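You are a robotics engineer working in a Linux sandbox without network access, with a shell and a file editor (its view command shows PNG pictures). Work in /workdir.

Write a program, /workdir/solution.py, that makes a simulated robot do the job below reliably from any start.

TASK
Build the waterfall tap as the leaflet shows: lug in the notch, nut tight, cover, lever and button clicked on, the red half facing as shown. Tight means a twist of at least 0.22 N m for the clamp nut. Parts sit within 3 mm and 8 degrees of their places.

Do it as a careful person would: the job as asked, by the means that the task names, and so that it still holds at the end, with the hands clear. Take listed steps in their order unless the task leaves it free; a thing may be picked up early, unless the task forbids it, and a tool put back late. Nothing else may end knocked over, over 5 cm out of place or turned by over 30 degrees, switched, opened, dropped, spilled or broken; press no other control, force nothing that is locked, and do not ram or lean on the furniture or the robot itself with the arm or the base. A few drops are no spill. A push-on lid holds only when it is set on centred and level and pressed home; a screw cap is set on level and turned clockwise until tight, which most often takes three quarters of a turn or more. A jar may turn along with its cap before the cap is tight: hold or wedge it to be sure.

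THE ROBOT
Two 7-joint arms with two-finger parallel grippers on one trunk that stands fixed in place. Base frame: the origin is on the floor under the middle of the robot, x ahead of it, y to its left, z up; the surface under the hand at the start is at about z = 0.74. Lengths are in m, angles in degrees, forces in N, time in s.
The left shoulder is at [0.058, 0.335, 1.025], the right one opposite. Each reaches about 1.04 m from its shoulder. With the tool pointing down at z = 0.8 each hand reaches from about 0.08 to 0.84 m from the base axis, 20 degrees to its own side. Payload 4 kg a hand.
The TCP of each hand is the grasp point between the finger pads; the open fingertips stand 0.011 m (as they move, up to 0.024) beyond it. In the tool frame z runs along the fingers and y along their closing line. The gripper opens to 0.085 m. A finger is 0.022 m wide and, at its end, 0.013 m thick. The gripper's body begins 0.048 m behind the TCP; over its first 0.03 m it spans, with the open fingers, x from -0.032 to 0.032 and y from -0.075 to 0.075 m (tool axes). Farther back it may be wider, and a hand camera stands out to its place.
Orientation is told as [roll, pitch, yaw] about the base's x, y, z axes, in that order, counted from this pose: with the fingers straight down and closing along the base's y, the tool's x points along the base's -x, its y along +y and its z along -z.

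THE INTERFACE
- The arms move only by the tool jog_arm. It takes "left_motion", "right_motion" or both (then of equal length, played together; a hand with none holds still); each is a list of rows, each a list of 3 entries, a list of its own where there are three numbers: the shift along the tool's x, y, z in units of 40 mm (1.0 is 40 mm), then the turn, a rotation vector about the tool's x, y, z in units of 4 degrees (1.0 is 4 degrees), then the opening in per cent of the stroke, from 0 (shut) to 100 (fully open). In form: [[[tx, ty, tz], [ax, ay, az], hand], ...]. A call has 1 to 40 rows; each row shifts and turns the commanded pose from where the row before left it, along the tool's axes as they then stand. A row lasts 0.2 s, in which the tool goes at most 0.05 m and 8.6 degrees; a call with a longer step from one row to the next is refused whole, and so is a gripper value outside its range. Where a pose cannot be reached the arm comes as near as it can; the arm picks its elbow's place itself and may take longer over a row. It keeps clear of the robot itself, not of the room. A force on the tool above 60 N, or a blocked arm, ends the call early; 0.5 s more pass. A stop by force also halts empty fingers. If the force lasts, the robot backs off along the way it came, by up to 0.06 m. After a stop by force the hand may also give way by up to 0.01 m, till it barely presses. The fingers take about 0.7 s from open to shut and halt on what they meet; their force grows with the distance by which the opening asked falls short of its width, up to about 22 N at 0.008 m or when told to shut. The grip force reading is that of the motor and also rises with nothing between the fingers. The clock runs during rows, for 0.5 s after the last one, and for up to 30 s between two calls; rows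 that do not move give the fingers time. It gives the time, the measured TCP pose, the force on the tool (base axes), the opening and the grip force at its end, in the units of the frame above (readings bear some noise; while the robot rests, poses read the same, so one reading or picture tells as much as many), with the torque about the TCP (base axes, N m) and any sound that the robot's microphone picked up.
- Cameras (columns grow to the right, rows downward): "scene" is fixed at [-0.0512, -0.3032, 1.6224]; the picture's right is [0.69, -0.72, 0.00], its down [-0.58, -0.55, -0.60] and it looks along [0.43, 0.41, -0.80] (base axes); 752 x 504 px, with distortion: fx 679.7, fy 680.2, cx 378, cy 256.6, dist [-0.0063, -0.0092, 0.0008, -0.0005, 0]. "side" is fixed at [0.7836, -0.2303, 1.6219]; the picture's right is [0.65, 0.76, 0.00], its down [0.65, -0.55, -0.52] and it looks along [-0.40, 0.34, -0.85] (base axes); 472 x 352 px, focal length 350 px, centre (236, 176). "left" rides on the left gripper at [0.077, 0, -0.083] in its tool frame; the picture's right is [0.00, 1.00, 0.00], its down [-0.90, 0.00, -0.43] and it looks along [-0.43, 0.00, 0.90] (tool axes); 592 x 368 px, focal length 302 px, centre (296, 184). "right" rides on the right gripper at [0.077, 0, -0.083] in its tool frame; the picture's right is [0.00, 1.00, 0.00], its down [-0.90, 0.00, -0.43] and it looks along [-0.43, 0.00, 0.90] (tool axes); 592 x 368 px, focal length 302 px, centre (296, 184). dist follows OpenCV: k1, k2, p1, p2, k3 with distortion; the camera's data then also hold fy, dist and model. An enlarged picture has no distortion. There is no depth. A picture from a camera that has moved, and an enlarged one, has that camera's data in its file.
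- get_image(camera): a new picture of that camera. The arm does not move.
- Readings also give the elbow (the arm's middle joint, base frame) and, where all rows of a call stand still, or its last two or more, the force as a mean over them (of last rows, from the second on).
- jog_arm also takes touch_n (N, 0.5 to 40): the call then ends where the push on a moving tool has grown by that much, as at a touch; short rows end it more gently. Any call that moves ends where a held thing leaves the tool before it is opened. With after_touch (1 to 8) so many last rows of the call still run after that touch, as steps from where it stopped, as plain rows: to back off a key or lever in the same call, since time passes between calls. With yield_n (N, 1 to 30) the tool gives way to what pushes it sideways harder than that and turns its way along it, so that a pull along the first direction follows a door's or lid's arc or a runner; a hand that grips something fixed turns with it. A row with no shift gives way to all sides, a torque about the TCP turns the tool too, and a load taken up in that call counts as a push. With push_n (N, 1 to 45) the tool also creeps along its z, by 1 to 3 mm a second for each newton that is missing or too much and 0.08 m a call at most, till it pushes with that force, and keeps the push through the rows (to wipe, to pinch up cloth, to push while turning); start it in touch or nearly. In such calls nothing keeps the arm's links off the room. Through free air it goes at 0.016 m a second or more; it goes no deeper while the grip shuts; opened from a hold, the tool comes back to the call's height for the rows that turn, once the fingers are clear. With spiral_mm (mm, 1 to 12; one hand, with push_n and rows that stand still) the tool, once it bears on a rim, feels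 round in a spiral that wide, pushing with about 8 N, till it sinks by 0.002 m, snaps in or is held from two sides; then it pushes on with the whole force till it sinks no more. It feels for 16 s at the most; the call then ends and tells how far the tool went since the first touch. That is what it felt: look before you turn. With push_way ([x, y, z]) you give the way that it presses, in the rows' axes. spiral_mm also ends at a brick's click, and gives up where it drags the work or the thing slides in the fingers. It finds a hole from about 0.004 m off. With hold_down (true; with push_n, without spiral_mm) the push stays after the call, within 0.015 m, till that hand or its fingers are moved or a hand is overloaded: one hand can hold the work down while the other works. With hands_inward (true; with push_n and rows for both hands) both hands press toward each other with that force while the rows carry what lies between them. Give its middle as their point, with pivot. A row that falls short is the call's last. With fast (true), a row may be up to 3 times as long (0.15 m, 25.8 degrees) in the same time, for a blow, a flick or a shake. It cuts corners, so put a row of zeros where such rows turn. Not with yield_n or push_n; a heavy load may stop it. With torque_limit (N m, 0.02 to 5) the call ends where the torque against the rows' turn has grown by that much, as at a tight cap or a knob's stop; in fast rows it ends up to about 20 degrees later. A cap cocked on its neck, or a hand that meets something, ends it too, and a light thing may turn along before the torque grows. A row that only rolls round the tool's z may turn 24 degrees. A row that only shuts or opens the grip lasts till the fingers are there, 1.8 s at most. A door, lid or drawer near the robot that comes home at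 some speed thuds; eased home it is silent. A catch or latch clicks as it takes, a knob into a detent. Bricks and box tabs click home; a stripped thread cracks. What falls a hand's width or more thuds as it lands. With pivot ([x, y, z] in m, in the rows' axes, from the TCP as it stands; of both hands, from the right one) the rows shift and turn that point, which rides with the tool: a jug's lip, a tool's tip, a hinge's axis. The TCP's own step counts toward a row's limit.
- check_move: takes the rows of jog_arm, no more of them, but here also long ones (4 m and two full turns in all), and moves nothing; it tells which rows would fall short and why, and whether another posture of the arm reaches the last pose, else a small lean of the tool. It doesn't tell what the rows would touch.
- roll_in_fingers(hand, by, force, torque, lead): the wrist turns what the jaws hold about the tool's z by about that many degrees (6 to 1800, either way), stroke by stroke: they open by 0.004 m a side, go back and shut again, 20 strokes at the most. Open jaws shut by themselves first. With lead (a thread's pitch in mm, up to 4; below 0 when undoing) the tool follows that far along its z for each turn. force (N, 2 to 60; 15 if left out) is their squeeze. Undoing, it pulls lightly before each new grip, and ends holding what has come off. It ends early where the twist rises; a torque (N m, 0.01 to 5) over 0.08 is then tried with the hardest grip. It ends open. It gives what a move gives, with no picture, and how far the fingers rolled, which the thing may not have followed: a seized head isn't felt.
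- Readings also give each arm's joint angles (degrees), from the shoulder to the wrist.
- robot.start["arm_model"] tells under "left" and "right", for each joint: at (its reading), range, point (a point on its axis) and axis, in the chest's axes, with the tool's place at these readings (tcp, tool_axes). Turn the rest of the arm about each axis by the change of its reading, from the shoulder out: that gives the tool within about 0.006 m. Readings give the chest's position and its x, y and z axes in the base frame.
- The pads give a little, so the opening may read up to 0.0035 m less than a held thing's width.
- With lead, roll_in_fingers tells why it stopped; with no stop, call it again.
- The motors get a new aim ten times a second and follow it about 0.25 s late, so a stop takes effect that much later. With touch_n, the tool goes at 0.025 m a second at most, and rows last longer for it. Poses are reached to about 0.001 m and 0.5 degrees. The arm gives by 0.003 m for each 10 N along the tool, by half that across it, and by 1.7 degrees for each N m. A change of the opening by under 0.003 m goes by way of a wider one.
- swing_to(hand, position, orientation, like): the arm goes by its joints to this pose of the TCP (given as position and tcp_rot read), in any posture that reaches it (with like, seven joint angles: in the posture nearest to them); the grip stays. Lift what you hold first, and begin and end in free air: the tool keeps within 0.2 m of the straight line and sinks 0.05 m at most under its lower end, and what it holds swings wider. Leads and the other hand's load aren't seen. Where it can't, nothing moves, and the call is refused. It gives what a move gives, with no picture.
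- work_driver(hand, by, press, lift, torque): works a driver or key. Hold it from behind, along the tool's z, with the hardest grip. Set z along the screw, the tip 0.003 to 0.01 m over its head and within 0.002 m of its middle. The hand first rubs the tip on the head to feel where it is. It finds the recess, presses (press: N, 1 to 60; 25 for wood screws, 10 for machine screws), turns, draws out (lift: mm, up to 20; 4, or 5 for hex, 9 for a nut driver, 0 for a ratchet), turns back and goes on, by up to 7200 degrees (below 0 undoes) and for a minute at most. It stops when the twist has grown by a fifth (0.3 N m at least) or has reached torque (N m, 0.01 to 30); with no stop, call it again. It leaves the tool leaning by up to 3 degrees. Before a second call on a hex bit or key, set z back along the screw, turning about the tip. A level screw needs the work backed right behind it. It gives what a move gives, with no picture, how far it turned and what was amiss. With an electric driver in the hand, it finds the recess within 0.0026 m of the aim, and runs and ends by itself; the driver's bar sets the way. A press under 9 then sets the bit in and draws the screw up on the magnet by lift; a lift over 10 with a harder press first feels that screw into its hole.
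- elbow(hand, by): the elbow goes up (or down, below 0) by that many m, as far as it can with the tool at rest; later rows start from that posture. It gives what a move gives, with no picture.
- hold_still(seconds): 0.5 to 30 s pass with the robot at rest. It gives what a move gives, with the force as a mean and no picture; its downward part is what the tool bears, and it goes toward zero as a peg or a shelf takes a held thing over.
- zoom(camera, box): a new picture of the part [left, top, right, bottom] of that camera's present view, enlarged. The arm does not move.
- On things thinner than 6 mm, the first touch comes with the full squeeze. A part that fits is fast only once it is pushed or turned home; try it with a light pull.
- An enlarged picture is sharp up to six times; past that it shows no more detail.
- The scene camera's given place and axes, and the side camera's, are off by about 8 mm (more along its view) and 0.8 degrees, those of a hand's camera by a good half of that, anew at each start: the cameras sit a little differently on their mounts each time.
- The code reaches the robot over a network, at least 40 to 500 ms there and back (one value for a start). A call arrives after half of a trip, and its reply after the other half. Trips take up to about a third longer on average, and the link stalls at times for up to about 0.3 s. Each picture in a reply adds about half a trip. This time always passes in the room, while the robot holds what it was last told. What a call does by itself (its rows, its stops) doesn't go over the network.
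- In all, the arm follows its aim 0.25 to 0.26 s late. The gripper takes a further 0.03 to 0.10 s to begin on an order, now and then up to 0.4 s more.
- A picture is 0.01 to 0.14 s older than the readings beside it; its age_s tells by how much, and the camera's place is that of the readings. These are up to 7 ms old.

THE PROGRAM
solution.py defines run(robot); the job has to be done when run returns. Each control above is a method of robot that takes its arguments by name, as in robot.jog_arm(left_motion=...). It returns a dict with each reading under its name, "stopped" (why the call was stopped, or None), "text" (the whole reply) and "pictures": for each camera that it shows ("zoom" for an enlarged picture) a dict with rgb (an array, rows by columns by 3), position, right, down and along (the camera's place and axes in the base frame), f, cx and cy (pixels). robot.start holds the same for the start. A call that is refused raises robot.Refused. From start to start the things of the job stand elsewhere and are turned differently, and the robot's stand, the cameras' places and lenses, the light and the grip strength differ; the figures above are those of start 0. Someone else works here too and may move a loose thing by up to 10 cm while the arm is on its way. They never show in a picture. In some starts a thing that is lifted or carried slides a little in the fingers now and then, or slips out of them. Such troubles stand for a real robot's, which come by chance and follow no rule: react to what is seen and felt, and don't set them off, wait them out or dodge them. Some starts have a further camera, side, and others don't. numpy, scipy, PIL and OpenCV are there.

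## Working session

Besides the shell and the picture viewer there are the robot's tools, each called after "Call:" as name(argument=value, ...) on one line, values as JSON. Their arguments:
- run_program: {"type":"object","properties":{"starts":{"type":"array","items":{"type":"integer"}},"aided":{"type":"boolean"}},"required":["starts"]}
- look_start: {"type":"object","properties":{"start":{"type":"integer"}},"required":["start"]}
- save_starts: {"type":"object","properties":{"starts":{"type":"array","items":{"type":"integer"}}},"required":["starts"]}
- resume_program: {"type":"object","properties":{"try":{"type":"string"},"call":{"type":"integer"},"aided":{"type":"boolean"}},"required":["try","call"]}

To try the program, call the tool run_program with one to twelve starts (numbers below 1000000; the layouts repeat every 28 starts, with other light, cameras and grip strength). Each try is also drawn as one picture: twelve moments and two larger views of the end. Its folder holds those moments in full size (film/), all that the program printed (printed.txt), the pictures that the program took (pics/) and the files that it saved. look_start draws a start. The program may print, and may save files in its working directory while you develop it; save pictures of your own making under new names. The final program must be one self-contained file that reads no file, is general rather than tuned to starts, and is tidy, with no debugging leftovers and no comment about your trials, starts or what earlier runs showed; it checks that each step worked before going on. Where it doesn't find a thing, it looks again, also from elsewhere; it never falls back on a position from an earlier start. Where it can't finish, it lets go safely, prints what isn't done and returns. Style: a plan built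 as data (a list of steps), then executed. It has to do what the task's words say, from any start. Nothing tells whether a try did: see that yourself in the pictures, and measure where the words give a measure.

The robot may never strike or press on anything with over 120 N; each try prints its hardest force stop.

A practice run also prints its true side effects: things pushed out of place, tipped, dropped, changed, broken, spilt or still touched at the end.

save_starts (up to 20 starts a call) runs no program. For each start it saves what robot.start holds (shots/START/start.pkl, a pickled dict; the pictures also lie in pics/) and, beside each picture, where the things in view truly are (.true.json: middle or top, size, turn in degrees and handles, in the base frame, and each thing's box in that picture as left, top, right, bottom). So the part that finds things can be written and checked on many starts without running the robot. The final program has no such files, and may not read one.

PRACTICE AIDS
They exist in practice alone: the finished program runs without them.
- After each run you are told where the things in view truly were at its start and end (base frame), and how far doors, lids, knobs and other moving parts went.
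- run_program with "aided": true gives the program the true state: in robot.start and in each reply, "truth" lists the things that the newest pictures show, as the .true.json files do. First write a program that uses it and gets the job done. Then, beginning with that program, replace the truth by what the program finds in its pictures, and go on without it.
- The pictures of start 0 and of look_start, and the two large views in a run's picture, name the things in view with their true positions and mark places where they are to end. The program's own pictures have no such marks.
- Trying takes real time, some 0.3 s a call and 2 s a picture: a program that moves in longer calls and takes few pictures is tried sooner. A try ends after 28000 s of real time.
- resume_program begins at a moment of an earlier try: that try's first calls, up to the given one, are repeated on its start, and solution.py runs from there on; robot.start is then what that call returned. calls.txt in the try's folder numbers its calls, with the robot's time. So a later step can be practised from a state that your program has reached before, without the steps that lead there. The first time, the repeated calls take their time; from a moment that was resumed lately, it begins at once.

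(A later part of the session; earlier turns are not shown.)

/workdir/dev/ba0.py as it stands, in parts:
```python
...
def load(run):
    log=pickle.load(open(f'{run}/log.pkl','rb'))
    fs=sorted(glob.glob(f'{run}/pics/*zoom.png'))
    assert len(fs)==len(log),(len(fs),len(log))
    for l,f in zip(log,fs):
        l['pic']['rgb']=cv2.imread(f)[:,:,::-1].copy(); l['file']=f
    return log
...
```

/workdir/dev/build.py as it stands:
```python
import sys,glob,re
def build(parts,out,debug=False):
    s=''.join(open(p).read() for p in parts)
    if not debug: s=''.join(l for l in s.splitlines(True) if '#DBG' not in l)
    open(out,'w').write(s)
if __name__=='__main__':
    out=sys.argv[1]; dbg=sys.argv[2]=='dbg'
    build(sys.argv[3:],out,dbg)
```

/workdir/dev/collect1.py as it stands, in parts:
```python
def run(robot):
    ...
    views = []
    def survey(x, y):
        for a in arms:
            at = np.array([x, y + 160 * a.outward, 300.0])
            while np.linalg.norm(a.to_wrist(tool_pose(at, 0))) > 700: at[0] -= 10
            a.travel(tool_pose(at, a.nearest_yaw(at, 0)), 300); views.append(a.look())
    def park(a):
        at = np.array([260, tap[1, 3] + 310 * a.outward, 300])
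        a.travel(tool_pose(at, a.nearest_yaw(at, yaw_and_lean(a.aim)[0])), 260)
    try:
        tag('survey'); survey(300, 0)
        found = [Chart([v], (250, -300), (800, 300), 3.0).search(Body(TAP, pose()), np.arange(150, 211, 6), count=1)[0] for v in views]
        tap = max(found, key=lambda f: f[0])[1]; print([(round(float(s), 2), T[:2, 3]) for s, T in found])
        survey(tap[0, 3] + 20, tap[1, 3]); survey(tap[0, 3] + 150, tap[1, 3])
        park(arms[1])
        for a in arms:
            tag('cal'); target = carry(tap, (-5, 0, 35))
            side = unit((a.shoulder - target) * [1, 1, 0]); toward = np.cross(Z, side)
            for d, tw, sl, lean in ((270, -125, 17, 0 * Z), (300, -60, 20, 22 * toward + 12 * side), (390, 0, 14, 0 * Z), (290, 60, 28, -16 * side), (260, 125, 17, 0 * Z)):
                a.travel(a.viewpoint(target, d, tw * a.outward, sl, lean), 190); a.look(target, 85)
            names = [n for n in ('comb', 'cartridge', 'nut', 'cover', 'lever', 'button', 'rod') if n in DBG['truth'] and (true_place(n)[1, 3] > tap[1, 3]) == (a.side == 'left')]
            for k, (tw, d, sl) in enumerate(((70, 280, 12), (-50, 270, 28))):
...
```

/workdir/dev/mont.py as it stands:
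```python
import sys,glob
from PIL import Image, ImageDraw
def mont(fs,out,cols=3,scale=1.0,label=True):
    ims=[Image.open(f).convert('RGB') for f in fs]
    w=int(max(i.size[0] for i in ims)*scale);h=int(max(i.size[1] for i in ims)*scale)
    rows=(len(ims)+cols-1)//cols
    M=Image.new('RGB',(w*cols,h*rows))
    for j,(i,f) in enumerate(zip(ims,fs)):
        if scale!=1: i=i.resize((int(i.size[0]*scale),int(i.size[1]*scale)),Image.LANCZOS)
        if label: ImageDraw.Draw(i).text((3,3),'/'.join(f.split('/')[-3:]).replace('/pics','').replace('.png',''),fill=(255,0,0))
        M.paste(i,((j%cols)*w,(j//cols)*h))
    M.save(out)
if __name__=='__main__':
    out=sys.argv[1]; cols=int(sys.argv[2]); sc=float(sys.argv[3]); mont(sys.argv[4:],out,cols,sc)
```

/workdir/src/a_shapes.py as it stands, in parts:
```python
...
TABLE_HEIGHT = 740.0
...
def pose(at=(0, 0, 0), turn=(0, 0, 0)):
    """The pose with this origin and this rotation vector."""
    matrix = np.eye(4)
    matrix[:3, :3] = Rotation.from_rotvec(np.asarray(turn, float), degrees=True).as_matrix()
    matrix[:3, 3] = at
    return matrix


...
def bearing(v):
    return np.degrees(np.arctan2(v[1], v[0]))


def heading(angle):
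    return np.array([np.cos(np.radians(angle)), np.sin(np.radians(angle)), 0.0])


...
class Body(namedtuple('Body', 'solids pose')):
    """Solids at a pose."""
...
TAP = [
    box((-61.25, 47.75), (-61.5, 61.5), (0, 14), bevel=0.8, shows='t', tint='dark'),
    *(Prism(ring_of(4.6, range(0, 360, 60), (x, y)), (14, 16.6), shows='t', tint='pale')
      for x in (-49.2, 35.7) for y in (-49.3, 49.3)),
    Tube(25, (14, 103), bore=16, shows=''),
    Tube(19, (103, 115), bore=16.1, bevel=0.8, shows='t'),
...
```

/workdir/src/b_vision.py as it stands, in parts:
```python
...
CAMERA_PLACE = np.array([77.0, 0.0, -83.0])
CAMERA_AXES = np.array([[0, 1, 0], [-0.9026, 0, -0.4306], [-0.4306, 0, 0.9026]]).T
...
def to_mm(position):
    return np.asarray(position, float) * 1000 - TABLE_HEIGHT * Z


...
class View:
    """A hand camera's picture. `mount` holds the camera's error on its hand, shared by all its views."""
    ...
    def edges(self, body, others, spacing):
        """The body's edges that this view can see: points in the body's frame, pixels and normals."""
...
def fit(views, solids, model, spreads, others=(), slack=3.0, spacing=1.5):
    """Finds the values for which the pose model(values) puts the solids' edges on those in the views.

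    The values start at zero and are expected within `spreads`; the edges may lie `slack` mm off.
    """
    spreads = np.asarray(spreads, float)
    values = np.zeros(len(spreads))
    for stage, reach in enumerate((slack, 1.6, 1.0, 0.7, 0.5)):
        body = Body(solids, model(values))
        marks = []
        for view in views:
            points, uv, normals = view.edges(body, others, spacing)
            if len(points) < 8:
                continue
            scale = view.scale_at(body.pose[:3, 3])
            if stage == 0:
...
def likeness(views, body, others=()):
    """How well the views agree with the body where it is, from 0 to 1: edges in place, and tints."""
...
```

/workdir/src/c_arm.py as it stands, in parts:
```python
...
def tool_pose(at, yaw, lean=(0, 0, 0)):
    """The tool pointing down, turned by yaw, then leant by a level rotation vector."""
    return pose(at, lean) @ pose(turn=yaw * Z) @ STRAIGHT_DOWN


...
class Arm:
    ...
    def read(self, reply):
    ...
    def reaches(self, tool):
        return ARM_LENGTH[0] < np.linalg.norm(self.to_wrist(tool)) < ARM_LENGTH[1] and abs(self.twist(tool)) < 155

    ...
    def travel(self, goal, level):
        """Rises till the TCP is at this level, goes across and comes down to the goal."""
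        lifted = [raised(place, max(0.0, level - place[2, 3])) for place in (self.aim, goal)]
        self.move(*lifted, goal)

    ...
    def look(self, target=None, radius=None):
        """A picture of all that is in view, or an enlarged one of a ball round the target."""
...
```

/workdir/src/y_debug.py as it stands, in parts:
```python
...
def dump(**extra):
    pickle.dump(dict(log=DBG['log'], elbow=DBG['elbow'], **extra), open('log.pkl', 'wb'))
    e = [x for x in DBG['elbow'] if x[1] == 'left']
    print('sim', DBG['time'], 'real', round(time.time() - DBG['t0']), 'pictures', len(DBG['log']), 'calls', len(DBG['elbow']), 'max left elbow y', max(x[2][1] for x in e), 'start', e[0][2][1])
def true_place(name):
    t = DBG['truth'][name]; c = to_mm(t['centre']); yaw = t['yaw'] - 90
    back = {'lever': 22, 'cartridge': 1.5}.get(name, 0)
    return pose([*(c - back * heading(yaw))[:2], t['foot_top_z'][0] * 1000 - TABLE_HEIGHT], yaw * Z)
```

Call:
run_program(starts=[8,16], aided=true)

```text
start 8: the program ran to its end; ended at 110 s after 63 calls; force stops 0; side effects: none; picture: runs/016_start8/film.png
truly, at the start (base frame, m): flow comb middle [0.399, -0.05, 0.753], turned -118.0 degrees; tap cartridge middle [0.308, -0.222, 0.775], turned -143.0 degrees; pop-up rod middle [0.446, 0.119, 0.79], turned -91.0 degrees; clamp nut middle [0.277, -0.09, 0.748], turned 27.0 degrees; dome cover middle [0.513, -0.038, 0.753], turned -125.0 degrees; mixer lever middle [0.486, -0.368, 0.752], turned -4.0 degrees; red and blue index button middle [0.479, -0.102, 0.747], turned 123.0 degrees; rod stand middle [0.445, 0.12, 0.756], turned -91.0 degrees; leaflet middle [0.718, -0.246, 0.873], turned -99.0 degrees
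truly, at the end (base frame, m): flow comb middle [0.399, -0.05, 0.753], turned -118.0 degrees; tap cartridge middle [0.308, -0.222, 0.775], turned -143.0 degrees; pop-up rod middle [0.446, 0.119, 0.79], turned -91.0 degrees; clamp nut middle [0.277, -0.09, 0.748], turned 27.0 degrees; dome cover middle [0.513, -0.038, 0.753], turned -125.0 degrees; mixer lever middle [0.486, -0.368, 0.752], turned -4.0 degrees; red and blue index button middle [0.479, -0.102, 0.747], turned 123.0 degrees; rod stand middle [0.445, 0.12, 0.756], turned -91.0 degrees
[(0.27, array([ 397., -123.])), (0.43, array([ 403., -126.]))]
sim 110.3 real 116 pictures 30 calls 35 max left elbow y 0.3512 start 0.3195

start 16: the program ran to its end; ended at 92 s after 61 calls; force stops 0; side effects: none; picture: runs/016_start16/film.png
truly, at the start (base frame, m): flow comb middle [0.516, -0.014, 0.753], turned -1.0 degrees; tap cartridge middle [0.629, 0.231, 0.775], turned -170.0 degrees; pop-up rod middle [0.745, 0.153, 0.79], turned -75.0 degrees; clamp nut middle [0.616, 0.066, 0.748], turned 149.0 degrees; dome cover middle [0.562, -0.22, 0.753], turned -86.0 degrees; mixer lever middle [0.664, -0.238, 0.752], turned -77.0 degrees; red and blue index button middle [0.568, -0.109, 0.747], turned -14.0 degrees; rod stand middle [0.744, 0.154, 0.756], turned -75.0 degrees
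truly, at the end (base frame, m): flow comb middle [0.516, -0.014, 0.753], turned -1.0 degrees; tap cartridge middle [0.629, 0.231, 0.775], turned -170.0 degrees; pop-up rod middle [0.745, 0.153, 0.79], turned -75.0 degrees; clamp nut middle [0.616, 0.066, 0.748], turned 149.0 degrees; dome cover middle [0.562, -0.22, 0.753], turned -86.0 degrees; mixer lever middle [0.664, -0.238, 0.752], turned -77.0 degrees; red and blue index button middle [0.568, -0.109, 0.747], turned -14.0 degrees
[(0.15, array([511.,  90.])), (0.18, array([643., -81.]))]
sim 92.2 real 106 pictures 30 calls 33 max left elbow y 0.3488 start 0.3324
```

```bash
cd /workdir; python3 dev/mont.py v/a.png 5 0.6 $(ls runs/016_start16/pics/*.png | grep -v /000_)
```

```text
(no output)
```

View /workdir/v/a.png

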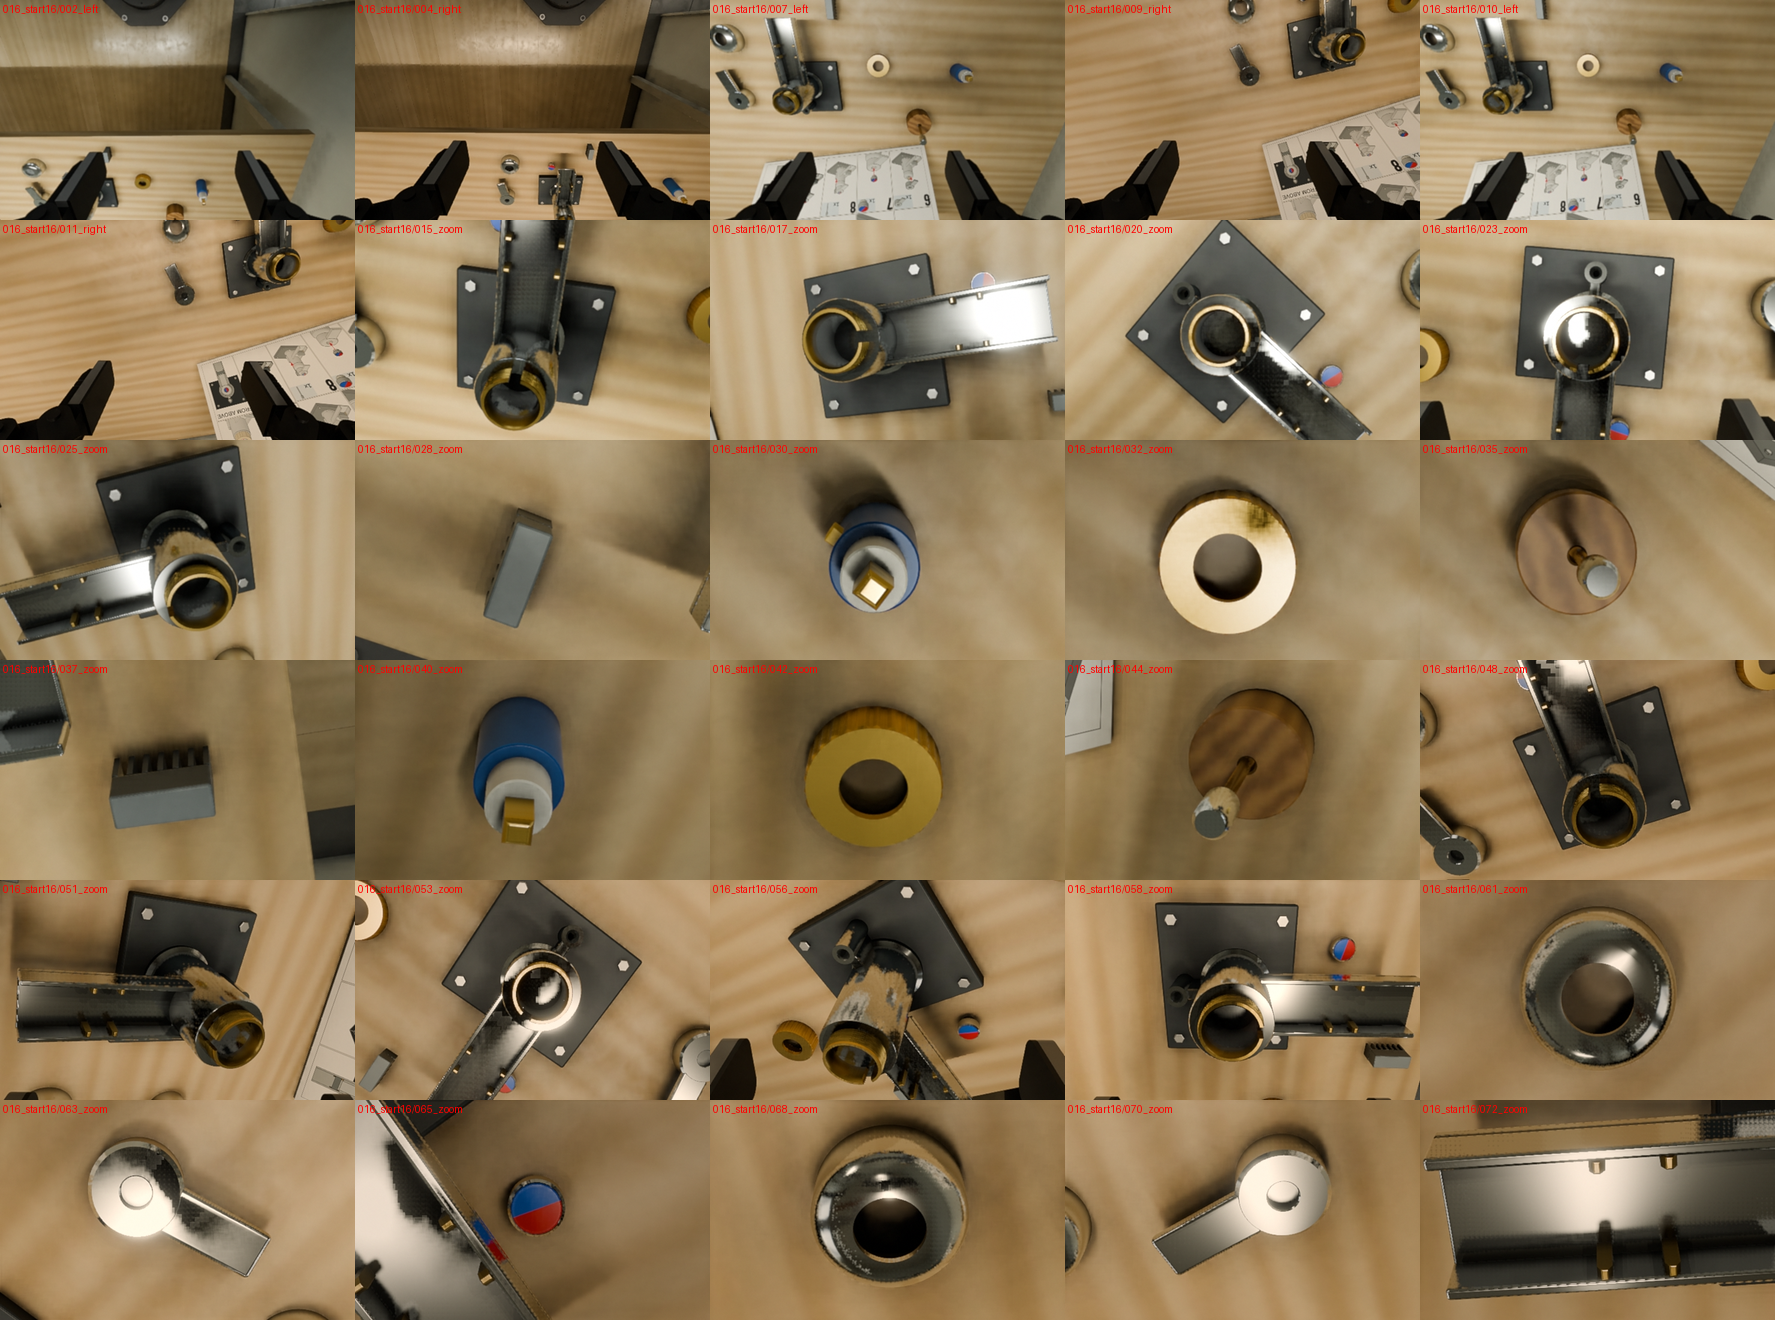

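```bash
cd /workdir; python3 - <<'E'
s=open('dev/collect1.py').read()
a=s.index("    def survey"); b=s.index("    def park")
s=s[:a]+'''    def survey(x, y, dy, d):
        for a in arms:
            at = np.array([x, y + dy * a.outward, 0.0])
            lean = 22 * np.cross(Z, -X)
            tool = tool_pose(at, 180, lean) @ pose(-CAMERA_PLACE - d * CAMERA_AXES[:, 2])
            print(a.reaches(tool), end=' ')
            a.travel(tool, 200); views.append(a.look())
'''+s[b:]
s=s.replace("survey(300, 0)","survey(490, 0, 160, 460)").replace("survey(tap[0, 3] + 20, tap[1, 3]); survey(tap[0, 3] + 150, tap[1, 3])","survey(tap[0, 3] + 70, tap[1, 3], 170, 350); survey(tap[0, 3] - 100, tap[1, 3], 170, 350)")
open('dev/collect1.py','w').write(s)
E
python3 dev/build.py solution.py dbg src/a_shapes.py src/b_vision.py src/c_arm.py src/y_debug.py dev/collect1.py
```

```text
(no output)
```

Call:
run_program(starts=[0,1,2,3,7,8,10,16,17,19,22,23], aided=true)

```text
start 0: the program ran to its end; ended at 122 s after 63 calls; force stops 0; side effects: none; picture: runs/017_start0/film.png
truly, at the start (base frame, m): flow comb middle [0.295, 0.2, 0.753], turned 92.0 degrees; tap cartridge middle [0.467, 0.247, 0.775], turned -143.0 degrees; pop-up rod middle [0.356, 0.142, 0.79], turned -96.0 degrees; clamp nut middle [0.461, 0.133, 0.748], turned 142.0 degrees; dome cover middle [0.345, -0.045, 0.753], turned -2.0 degrees; mixer lever middle [0.366, -0.18, 0.752], turned -74.0 degrees; red and blue index button middle [0.589, -0.237, 0.747], turned 7.0 degrees; rod stand middle [0.356, 0.143, 0.756], turned -96.0 degrees; leaflet middle [0.719, 0.07, 0.873], turned -96.0 degrees
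truly, at the end (base frame, m): flow comb middle [0.295, 0.2, 0.753], turned 92.0 degrees; tap cartridge middle [0.467, 0.247, 0.775], turned -143.0 degrees; pop-up rod middle [0.356, 0.142, 0.79], turned -96.0 degrees; clamp nut middle [0.461, 0.133, 0.748], turned 142.0 degrees; dome cover middle [0.345, -0.045, 0.753], turned -2.0 degrees; mixer lever middle [0.366, -0.18, 0.752], turned -74.0 degrees; red and blue index button middle [0.589, -0.237, 0.747], turned 7.0 degrees; rod stand middle [0.356, 0.143, 0.756], turned -96.0 degrees
True True [(0.41, array([454.,  27.])), (0.39, array([451.,  24.]))]
True True True True sim 122.2 real 132 pictures 30 calls 35 max left elbow y 0.3933 start 0.3868

start 1: the program ran to its end; ended at 95 s after 63 calls; force stops 0; side effects: none; picture: runs/017_start1/film.png
truly, at the start (base frame, m): flow comb middle [0.454, 0.184, 0.753], turned -122.0 degrees; tap cartridge middle [0.358, 0.172, 0.775], turned -72.0 degrees; pop-up rod middle [0.549, 0.177, 0.79], turned -104.0 degrees; clamp nut middle [0.43, 0.114, 0.748], turned 6.0 degrees; dome cover middle [0.523, -0.148, 0.753], turned -103.0 degrees; mixer lever middle [0.384, -0.165, 0.752], turned 101.0 degrees; red and blue index button middle [0.462, -0.073, 0.747], turned 63.0 degrees; rod stand middle [0.549, 0.179, 0.756], turned -104.0 degrees; leaflet middle [0.76, 0.135, 0.873], turned -77.0 degrees
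truly, at the end (base frame, m): flow comb middle [0.454, 0.184, 0.753], turned -122.0 degrees; tap cartridge middle [0.358, 0.172, 0.775], turned -72.0 degrees; pop-up rod middle [0.549, 0.177, 0.79], turned -104.0 degrees; clamp nut middle [0.43, 0.114, 0.748], turned 6.0 degrees; dome cover middle [0.523, -0.148, 0.753], turned -103.0 degrees; mixer lever middle [0.384, -0.165, 0.752], turned 101.0 degrees; red and blue index button middle [0.462, -0.073, 0.747], turned 63.0 degrees; rod stand middle [0.549, 0.179, 0.756], turned -104.0 degrees
True True [(0.39, array([451.,  18.])), (0.39, array([457.,  18.]))]
True True True True sim 95.1 real 115 pictures 30 calls 35 max left elbow y 0.3669 start 0.3561

start 2: the program ran to its end; ended at 111 s after 63 calls; force stops 0; side effects: none; picture: runs/017_start2/film.png
truly, at the start (base frame, m): flow comb middle [0.523, 0.096, 0.753], turned 20.0 degrees; tap cartridge middle [0.639, -0.076, 0.775], turned 74.0 degrees; pop-up rod middle [0.425, 0.127, 0.79], turned -95.0 degrees; clamp nut middle [0.664, 0.221, 0.748], turned -82.0 degrees; dome cover middle [0.447, -0.066, 0.753], turned -172.0 degrees; mixer lever middle [0.54, -0.064, 0.752], turned -152.0 degrees; red and blue index button middle [0.38, -0.039, 0.747], turned -78.0 degrees; rod stand middle [0.425, 0.128, 0.756], turned -95.0 degrees
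truly, at the end (base frame, m): flow comb middle [0.523, 0.096, 0.753], turned 20.0 degrees; tap cartridge middle [0.639, -0.076, 0.775], turned 74.0 degrees; pop-up rod middle [0.425, 0.127, 0.79], turned -95.0 degrees; clamp nut middle [0.664, 0.221, 0.748], turned -82.0 degrees; dome cover middle [0.447, -0.066, 0.753], turned -172.0 degrees; mixer lever middle [0.54, -0.064, 0.752], turned -152.0 degrees; red and blue index button middle [0.38, -0.039, 0.747], turned -78.0 degrees; rod stand middle [0.425, 0.128, 0.756], turned -95.0 degrees
True True [(0.46, array([508.,  18.])), (0.39, array([499.,  12.]))]
True True True True sim 111.2 real 126 pictures 30 calls 35 max left elbow y 0.4118 start 0.3937

start 3: the program ran to its end; ended at 113 s after 63 calls; force stops 0; side effects: none; picture: runs/017_start3/film.png
truly, at the start (base frame, m): flow comb middle [0.511, 0.281, 0.753], turned 79.0 degrees; tap cartridge middle [0.287, -0.094, 0.775], turned -87.0 degrees; pop-up rod middle [0.318, 0.062, 0.79], turned -90.0 degrees; clamp nut middle [0.374, 0.143, 0.748], turned 65.0 degrees; dome cover middle [0.52, -0.272, 0.753], turned 160.0 degrees; mixer lever middle [0.473, 0.099, 0.752], turned -77.0 degrees; red and blue index button middle [0.294, -0.182, 0.747], turned -72.0 degrees; leaflet middle [0.665, 0.084, 0.873], turned -95.0 degrees; rod stand middle [0.317, 0.063, 0.756], turned -90.0 degrees
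truly, at the end (base frame, m): flow comb middle [0.511, 0.281, 0.753], turned 79.0 degrees; tap cartridge middle [0.287, -0.094, 0.775], turned -87.0 degrees; pop-up rod middle [0.318, 0.062, 0.79], turned -90.0 degrees; clamp nut middle [0.374, 0.143, 0.748], turned 65.0 degrees; dome cover middle [0.52, -0.272, 0.753], turned 160.0 degrees; mixer lever middle [0.473, 0.099, 0.752], turned -77.0 degrees; red and blue index button middle [0.294, -0.182, 0.747], turned -72.0 degrees; rod stand middle [0.317, 0.063, 0.756], turned -90.0 degrees
True True [(0.29, array([400., -33.])), (0.28, array([409., -36.]))]
True True True True sim 112.5 real 127 pictures 30 calls 35 max left elbow y 0.3588 start 0.3358

start 7: the program ran to its end; ended at 110 s after 63 calls; force stops 0; side effects: none; picture: runs/017_start7/film.png
truly, at the start (base frame, m): flow comb middle [0.39, 0.1, 0.753], turned -109.0 degrees; tap cartridge middle [0.559, 0.337, 0.775], turned -171.0 degrees; pop-up rod middle [0.487, 0.163, 0.79], turned -86.0 degrees; clamp nut middle [0.366, 0.235, 0.748], turned 104.0 degrees; dome cover middle [0.544, 0.022, 0.753], turned 61.0 degrees; mixer lever middle [0.418, -0.112, 0.752], turned -55.0 degrees; red and blue index button middle [0.317, 0.029, 0.747], turned -79.0 degrees; rod stand middle [0.486, 0.164, 0.756], turned -86.0 degrees
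truly, at the end (base frame, m): flow comb middle [0.39, 0.1, 0.753], turned -109.0 degrees; tap cartridge middle [0.559, 0.337, 0.775], turned -171.0 degrees; pop-up rod middle [0.487, 0.163, 0.79], turned -86.0 degrees; clamp nut middle [0.366, 0.235, 0.748], turned 104.0 degrees; dome cover middle [0.544, 0.022, 0.753], turned 61.0 degrees; mixer lever middle [0.418, -0.112, 0.752], turned -55.0 degrees; red and blue index button middle [0.317, 0.029, 0.747], turned -79.0 degrees; rod stand middle [0.486, 0.164, 0.756], turned -86.0 degrees
True True [(0.39, array([457.,  12.])), (0.38, array([460.,  18.]))]
True True True True sim 110.3 real 128 pictures 30 calls 35 max left elbow y 0.5478 start 0.5478

start 8: the program ran to its end; ended at 126 s after 63 calls; force stops 0; side effects: none; picture: runs/017_start8/film.png
truly, at the start (base frame, m): flow comb middle [0.399, -0.05, 0.753], turned -118.0 degrees; tap cartridge middle [0.308, -0.222, 0.775], turned -143.0 degrees; pop-up rod middle [0.446, 0.119, 0.79], turned -91.0 degrees; clamp nut middle [0.277, -0.09, 0.748], turned 27.0 degrees; dome cover middle [0.513, -0.038, 0.753], turned -125.0 degrees; mixer lever middle [0.486, -0.368, 0.752], turned -4.0 degrees; red and blue index button middle [0.479, -0.102, 0.747], turned 123.0 degrees; rod stand middle [0.445, 0.12, 0.756], turned -91.0 degrees; leaflet middle [0.718, -0.246, 0.873], turned -99.0 degrees
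truly, at the end (base frame, m): flow comb middle [0.399, -0.05, 0.753], turned -118.0 degrees; tap cartridge middle [0.308, -0.222, 0.775], turned -143.0 degrees; pop-up rod middle [0.446, 0.119, 0.79], turned -91.0 degrees; clamp nut middle [0.277, -0.09, 0.748], turned 27.0 degrees; dome cover middle [0.513, -0.038, 0.753], turned -125.0 degrees; mixer lever middle [0.486, -0.368, 0.752], turned -4.0 degrees; red and blue index button middle [0.479, -0.102, 0.747], turned 123.0 degrees; rod stand middle [0.445, 0.12, 0.756], turned -91.0 degrees
True True [(0.33, array([ 415., -138.])), (0.49, array([ 409., -135.]))]
True True True False sim 126.2 real 134 pictures 30 calls 35 max left elbow y 0.3332 start 0.3195

start 10: the program ran to its end; ended at 110 s after 63 calls; force stops 0; side effects: none; picture: runs/017_start10/film.png
truly, at the start (base frame, m): flow comb middle [0.287, 0.192, 0.753], turned 145.0 degrees; tap cartridge middle [0.343, 0.119, 0.775], turned -71.0 degrees; pop-up rod middle [0.364, 0.222, 0.79], turned -116.0 degrees; clamp nut middle [0.5, 0.074, 0.748], turned 170.0 degrees; dome cover middle [0.356, -0.083, 0.753], turned -106.0 degrees; mixer lever middle [0.386, -0.285, 0.752], turned -25.0 degrees; red and blue index button middle [0.337, -0.197, 0.747], turned -41.0 degrees; rod stand middle [0.364, 0.223, 0.756], turned -116.0 degrees; leaflet middle [0.746, 0.101, 0.873], turned -99.0 degrees
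truly, at the end (base frame, m): flow comb middle [0.287, 0.192, 0.753], turned 145.0 degrees; tap cartridge middle [0.343, 0.119, 0.775], turned -71.0 degrees; pop-up rod middle [0.364, 0.222, 0.79], turned -116.0 degrees; clamp nut middle [0.5, 0.074, 0.748], turned 170.0 degrees; dome cover middle [0.356, -0.083, 0.753], turned -106.0 degrees; mixer lever middle [0.386, -0.285, 0.752], turned -25.0 degrees; red and blue index button middle [0.337, -0.197, 0.747], turned -41.0 degrees; rod stand middle [0.364, 0.223, 0.756], turned -116.0 degrees
True True [(0.28, array([400.,  21.])), (0.29, array([403.,  15.]))]
True True True True sim 109.7 real 126 pictures 30 calls 35 max left elbow y 0.4608 start 0.221

start 16: the program ran to its end; ended at 106 s after 63 calls; force stops 0; side effects: none; picture: runs/017_start16/film.png
truly, at the start (base frame, m): flow comb middle [0.516, -0.014, 0.753], turned -1.0 degrees; tap cartridge middle [0.629, 0.231, 0.775], turned -170.0 degrees; pop-up rod middle [0.745, 0.153, 0.79], turned -75.0 degrees; clamp nut middle [0.616, 0.066, 0.748], turned 149.0 degrees; dome cover middle [0.562, -0.22, 0.753], turned -86.0 degrees; mixer lever middle [0.664, -0.238, 0.752], turned -77.0 degrees; red and blue index button middle [0.568, -0.109, 0.747], turned -14.0 degrees; rod stand middle [0.744, 0.154, 0.756], turned -75.0 degrees
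truly, at the end (base frame, m): flow comb middle [0.516, -0.014, 0.753], turned -1.0 degrees; tap cartridge middle [0.629, 0.231, 0.775], turned -170.0 degrees; pop-up rod middle [0.745, 0.153, 0.79], turned -75.0 degrees; clamp nut middle [0.616, 0.066, 0.748], turned 149.0 degrees; dome cover middle [0.562, -0.22, 0.753], turned -86.0 degrees; mixer lever middle [0.664, -0.238, 0.752], turned -77.0 degrees; red and blue index button middle [0.568, -0.109, 0.747], turned -14.0 degrees
True True [(0.32, array([652., -75.])), (0.49, array([652., -84.]))]
True True True True sim 106.2 real 125 pictures 30 calls 35 max left elbow y 0.3324 start 0.3324

start 17: the program ran to its end; ended at 111 s after 63 calls; force stops 0; side effects: none; picture: runs/017_start17/film.png
truly, at the start (base frame, m): flow comb middle [0.328, 0.042, 0.753], turned -1.0 degrees; tap cartridge middle [0.572, 0.22, 0.775], turned 78.0 degrees; pop-up rod middle [0.406, 0.027, 0.79], turned -51.0 degrees; clamp nut middle [0.336, 0.197, 0.748], turned 61.0 degrees; dome cover middle [0.551, 0.08, 0.753], turned -82.0 degrees; mixer lever middle [0.546, -0.076, 0.752], turned -58.0 degrees; red and blue index button middle [0.44, -0.35, 0.747], turned -159.0 degrees; rod stand middle [0.405, 0.028, 0.756], turned -51.0 degrees
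truly, at the end (base frame, m): flow comb middle [0.328, 0.042, 0.753], turned -1.0 degrees; tap cartridge middle [0.572, 0.22, 0.775], turned 78.0 degrees; pop-up rod middle [0.406, 0.027, 0.79], turned -51.0 degrees; clamp nut middle [0.336, 0.197, 0.748], turned 61.0 degrees; dome cover middle [0.551, 0.08, 0.753], turned -82.0 degrees; mixer lever middle [0.546, -0.076, 0.752], turned -58.0 degrees; red and blue index button middle [0.44, -0.35, 0.747], turned -159.0 degrees; rod stand middle [0.405, 0.028, 0.756], turned -51.0 degrees
True True [(0.3, array([460., -81.])), (0.45, array([454., -81.]))]
True True True True sim 110.6 real 127 pictures 30 calls 35 max left elbow y 0.3345 start 0.3335

start 19: the program ran to its end; ended at 123 s after 63 calls; force stops 0; side effects: none; picture: runs/017_start19/film.png
truly, at the start (base frame, m): flow comb middle [0.623, -0.053, 0.753], turned -95.0 degrees; tap cartridge middle [0.675, 0.039, 0.775], turned -54.0 degrees; pop-up rod middle [0.552, 0.19, 0.79], turned -81.0 degrees; clamp nut middle [0.681, 0.224, 0.748], turned 63.0 degrees; dome cover middle [0.445, 0.091, 0.753], turned -5.0 degrees; mixer lever middle [0.639, -0.195, 0.752], turned -14.0 degrees; red and blue index button middle [0.48, -0.033, 0.747], turned 4.0 degrees; rod stand middle [0.551, 0.192, 0.756], turned -81.0 degrees
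truly, at the end (base frame, m): flow comb middle [0.623, -0.053, 0.753], turned -95.0 degrees; tap cartridge middle [0.675, 0.039, 0.775], turned -54.0 degrees; pop-up rod middle [0.552, 0.19, 0.79], turned -81.0 degrees; clamp nut middle [0.681, 0.224, 0.748], turned 63.0 degrees; dome cover middle [0.445, 0.091, 0.753], turned -5.0 degrees; mixer lever middle [0.639, -0.195, 0.752], turned -14.0 degrees; red and blue index button middle [0.48, -0.033, 0.747], turned 4.0 degrees; rod stand middle [0.551, 0.192, 0.756], turned -81.0 degrees
True True [(0.49, array([556.,  21.])), (0.45, array([553.,  18.]))]
True True True True sim 122.9 real 132 pictures 30 calls 35 max left elbow y 0.419 start 0.4025

start 22: the program ran to its end; ended at 108 s after 63 calls; force stops 0; side effects: none; picture: runs/017_start22/film.png
truly, at the start (base frame, m): flow comb middle [0.319, -0.214, 0.753], turned -159.0 degrees; tap cartridge middle [0.235, -0.013, 0.775], turned 172.0 degrees; pop-up rod middle [0.31, 0.033, 0.79], turned -103.0 degrees; clamp nut middle [0.364, 0.154, 0.748], turned -14.0 degrees; dome cover middle [0.432, -0.188, 0.753], turned 73.0 degrees; mixer lever middle [0.409, -0.007, 0.752], turned -19.0 degrees; red and blue index button middle [0.487, -0.124, 0.747], turned 143.0 degrees; rod stand middle [0.31, 0.034, 0.756], turned -103.0 degrees; leaflet middle [0.722, -0.016, 0.873], turned -98.0 degrees
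truly, at the end (base frame, m): flow comb middle [0.319, -0.214, 0.753], turned -159.0 degrees; tap cartridge middle [0.235, -0.013, 0.775], turned 172.0 degrees; pop-up rod middle [0.31, 0.033, 0.79], turned -103.0 degrees; clamp nut middle [0.364, 0.154, 0.748], turned -14.0 degrees; dome cover middle [0.432, -0.188, 0.753], turned 73.0 degrees; mixer lever middle [0.409, -0.007, 0.752], turned -19.0 degrees; red and blue index button middle [0.487, -0.124, 0.747], turned 143.0 degrees; rod stand middle [0.31, 0.034, 0.756], turned -103.0 degrees
True True [(0.28, array([403., -75.])), (0.46, array([412., -81.]))]
True True True False sim 108.3 real 125 pictures 30 calls 35 max left elbow y 0.3621 start 0.2892

start 23: the program ran to its end; ended at 114 s after 63 calls; force stops 0; side effects: none; picture: runs/017_start23/film.png
truly, at the start (base frame, m): flow comb middle [0.506, 0.204, 0.753], turned 175.0 degrees; tap cartridge middle [0.686, -0.029, 0.775], turned 103.0 degrees; pop-up rod middle [0.566, 0.277, 0.79], turned -71.0 degrees; clamp nut middle [0.525, 0.105, 0.748], turned -143.0 degrees; dome cover middle [0.435, -0.026, 0.753], turned 30.0 degrees; mixer lever middle [0.493, -0.134, 0.752], turned 179.0 degrees; red and blue index button middle [0.56, -0.211, 0.747], turned 70.0 degrees; rod stand middle [0.565, 0.278, 0.756], turned -71.0 degrees
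truly, at the end (base frame, m): flow comb middle [0.506, 0.204, 0.753], turned 175.0 degrees; tap cartridge middle [0.686, -0.029, 0.775], turned 103.0 degrees; pop-up rod middle [0.566, 0.277, 0.79], turned -71.0 degrees; clamp nut middle [0.525, 0.105, 0.748], turned -143.0 degrees; dome cover middle [0.435, -0.026, 0.753], turned 30.0 degrees; mixer lever middle [0.493, -0.134, 0.752], turned 179.0 degrees; red and blue index button middle [0.56, -0.211, 0.747], turned 70.0 degrees; rod stand middle [0.565, 0.278, 0.756], turned -71.0 degrees
True True [(0.47, array([553.,  30.])), (0.5, array([556.,  21.]))]
True True True True sim 114.3 real 124 pictures 30 calls 35 max left elbow y 0.3828 start 0.3456
```

```bash
cd /workdir; python3 - <<'E'
s=open('src/b_vision.py').read()
s=s.replace("for stage, reach in enumerate((slack, 1.6, 1.0, 0.7, 0.5)):","for stage, reach in enumerate([slack] + [r for r in (3.0, 1.6, 1.0, 0.7, 0.5) if r < slack]):")
open('src/b_vision.py','w').write(s)
E
cat > dev/lib.py <<'E'
import pickle,time,sys,glob,json,os
exec(''.join(open(f'/workdir/src/{n}.py').read() for n in ('a_shapes','b_vision','c_arm')))
SHORT = {'flow comb': 'comb', 'tap cartridge': 'cartridge', 'pop-up rod': 'rod', 'clamp nut': 'nut', 'dome cover': 'cover',
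         'mixer lever': 'lever', 'red and blue index button': 'button', 'rod stand': 'stand', 'leaflet': 'leaflet'}
def true_place(t):
    name=SHORT[t['name']]; c = to_mm(t['centre']); yaw = t['yaw'] - 90
    back = {'lever': 22, 'cartridge': 1.5}.get(name, 0)
    return pose([*(c - back * heading(yaw))[:2], t['foot_top_z'][0] * 1000 - TABLE_HEIGHT], yaw * Z)
def load(run,want=None,mounts=None):
    D=pickle.load(open(f'{run}/log.pkl','rb'))
    mounts=mounts or {'left':np.zeros(6),'right':np.zeros(6)}; V=[]
    truth={}
    for i,l in enumerate(D['log']):
        for t in l['truth'] or []:
            if t['name'] in SHORT: truth[SHORT[t['name']]]=t
        if want and not want(l['tag']): continue
        pic=dict(l['pic'],rgb=cv2.imdecode(l['png'],1))
        v=View(pic,l['tool'],l['gap'],mounts[l['side']]); v.tag=l['tag']; v.side=l['side']; v.rgb=pic['rgb']; v.truth=dict(truth); v.index=i; v.logged_mount=l['mount']; V.append(v)
    D['truth']=truth
    return D,V,mounts
def draw(v,bodies,others=(),spacing=1.5,text='',scale=1):
    im=cv2.resize(v.rgb[:,:,::-1],None,fx=scale,fy=scale,interpolation=cv2.INTER_CUBIC)
    for b in bodies:
        for u in v.edges(b,[o for o in [*others,*bodies] if o is not b],spacing)[1]:
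            cv2.circle(im,tuple(np.round(((u+0.5)*scale-0.5)*8).astype(int)),9,(0,255,0) if b is bodies[0] else (255,0,255),-1,cv2.LINE_AA,3)
    cv2.putText(im,text,(4,20),0,0.65,(0,0,255),2)
    return im
def sheet(ims,cols,out='v/a.png',scale=1):
    ims=[cv2.resize(i,None,fx=scale,fy=scale,interpolation=cv2.INTER_AREA) for i in ims]
    while len(ims)%cols: ims.append(0*ims[0])
    cv2.imwrite(out,np.vstack([np.hstack(ims[i:i+cols]) for i in range(0,len(ims),cols)]))
def runs(n): return sorted(glob.glob(f'runs/{n}_start*'),key=lambda r:int(r.split('start')[1]))
np.set_printoptions(precision=2,suppress=True,linewidth=200)
E
cat > dev/t2.py <<'E'
exec(open('dev/lib.py').read())
def calib(V,M,tap,zs=3):
    def model(x):
        M['left'][:],M['right'][:]=x[4:10],x[10:]
        return pose(x[:3])@tap@pose(turn=x[3]*Z)
    return fit(V,TAP,model,[20,20,zs,5]+2*[8,8,8,1,1,1],slack=16,spacing=2.0)
if __name__=='__main__':
  ims=[]; out={}
  for r in runs('017'):
    D,V,M=load(r,lambda t:t=='cal'); t=time.time()
    T=calib(V,M,D['tap']); out[r]=(T,M)
    print(r[9:],T[:3,3],round(bearing(T[:3,0])%360,2),M['left'],M['right'],np.array([likeness([v],Body(TAP,T)) for v in V]),round(time.time()-t,1))
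    ims+=[draw(V[1],[Body(TAP,T)],text=r[9:])]
  sheet(ims[:9],3); pickle.dump(out,open('dev/cal017.pkl','wb'))
E
python3 dev/t2.py
```

```text
start0 [455.28  19.66  -0.03] 180.17 [-0.94  3.92  0.1  -0.22  0.46 -0.15] [-0.54  0.17  0.5  -0.85  0.33  0.15] [0.81 0.8  0.83 0.84 0.83 0.79 0.76 0.73 0.75 0.83] 6.2
start1 [454.85  19.56   1.15] 180.16 [ 1.25 -1.72  3.19 -0.27  0.42 -0.05] [-7.14 -2.73  5.76  0.83  0.53 -0.56] [0.8  0.79 0.82 0.82 0.79 0.66 0.58 0.78 0.65 0.61] 5.6
start2 [504.63  19.64   0.56] 179.89 [-3.73 -3.25  5.15 -0.25  0.02  0.08] [ 0.24 -3.37  5.05  0.42  0.44  0.38] [0.75 0.78 0.81 0.82 0.8  0.68 0.71 0.79 0.74 0.71] 6.8
start3 [405.05 -29.93   0.38] 180.27 [-2.32 -3.05  5.29  0.05  0.72 -0.29] [ 1.09 -4.16 -0.88 -0.06 -0.34 -0.48] [0.81 0.81 0.85 0.86 0.83 0.8  0.76 0.81 0.79 0.82] 5.1
start7 [455.23  19.51   1.27] 179.97 [-0.81 -4.59  2.72  0.2  -0.29  0.08] [ 0.82  3.49  0.16  0.69 -0.18 -0.14] [0.75 0.78 0.84 0.83 0.79 0.79 0.75 0.84 0.79 0.8 ] 4.3
start8 [ 405.26 -130.86    0.63] 180.3 [-6.53 -2.75  0.22  0.2  -0.09 -0.04] [-0.69 -5.35 -1.27  0.07  0.06 -0.4 ] [0.77 0.79 0.85 0.85 0.79 0.81 0.76 0.86 0.79 0.84] 4.0
start10 [404.63  19.4    0.4 ] 180.0 [ 1.11 -0.08  0.89  0.31  0.64 -0.11] [ 2.47 -0.22 -2.22  0.04  0.15  0.19] [0.77 0.78 0.83 0.8  0.84 0.79 0.77 0.72 0.76 0.8 ] 4.9
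start16 [655.17 -80.93  -0.41] 180.37 [ 1.69  0.38  3.12 -0.82  0.55 -0.  ] [-1.72 -0.78  1.76  0.17  0.28 -0.67] [0.75 0.77 0.81 0.78 0.75 0.81 0.71 0.8  0.77 0.8 ] 5.6
start17 [455.16 -79.9   -0.13] 180.25 [-5.45  0.36  4.74  0.14 -0.08 -0.12] [ 5.77 -1.34 -4.2  -0.04  0.12 -0.57] [0.79 0.75 0.8  0.75 0.76 0.79 0.69 0.79 0.71 0.78] 7.0
start19 [555.54  20.19   0.43] 179.84 [ 1.7  -2.36 -1.45  0.21 -0.42 -0.48] [-0.63  2.35  6.09  0.78  0.41  0.43] [0.8  0.81 0.85 0.87 0.8  0.77 0.75 0.83 0.78 0.83] 6.7
start22 [405.85 -79.96  -0.01] 180.52 [-0.26  2.89  5.81 -0.3   0.4  -0.36] [-1.45 -2.26 -0.82 -0.31 -0.13 -0.34] [0.77 0.74 0.82 0.82 0.8  0.76 0.69 0.81 0.72 0.79] 5.3
start23 [554.25  19.63  -0.48] 180.43 [-0.    2.8   0.02 -0.95  0.33 -0.31] [-4.68 -2.18  2.84 -0.31  0.39 -0.49] [0.7  0.74 0.83 0.82 0.72 0.8  0.74 0.8  0.78 0.81] 4.9
```

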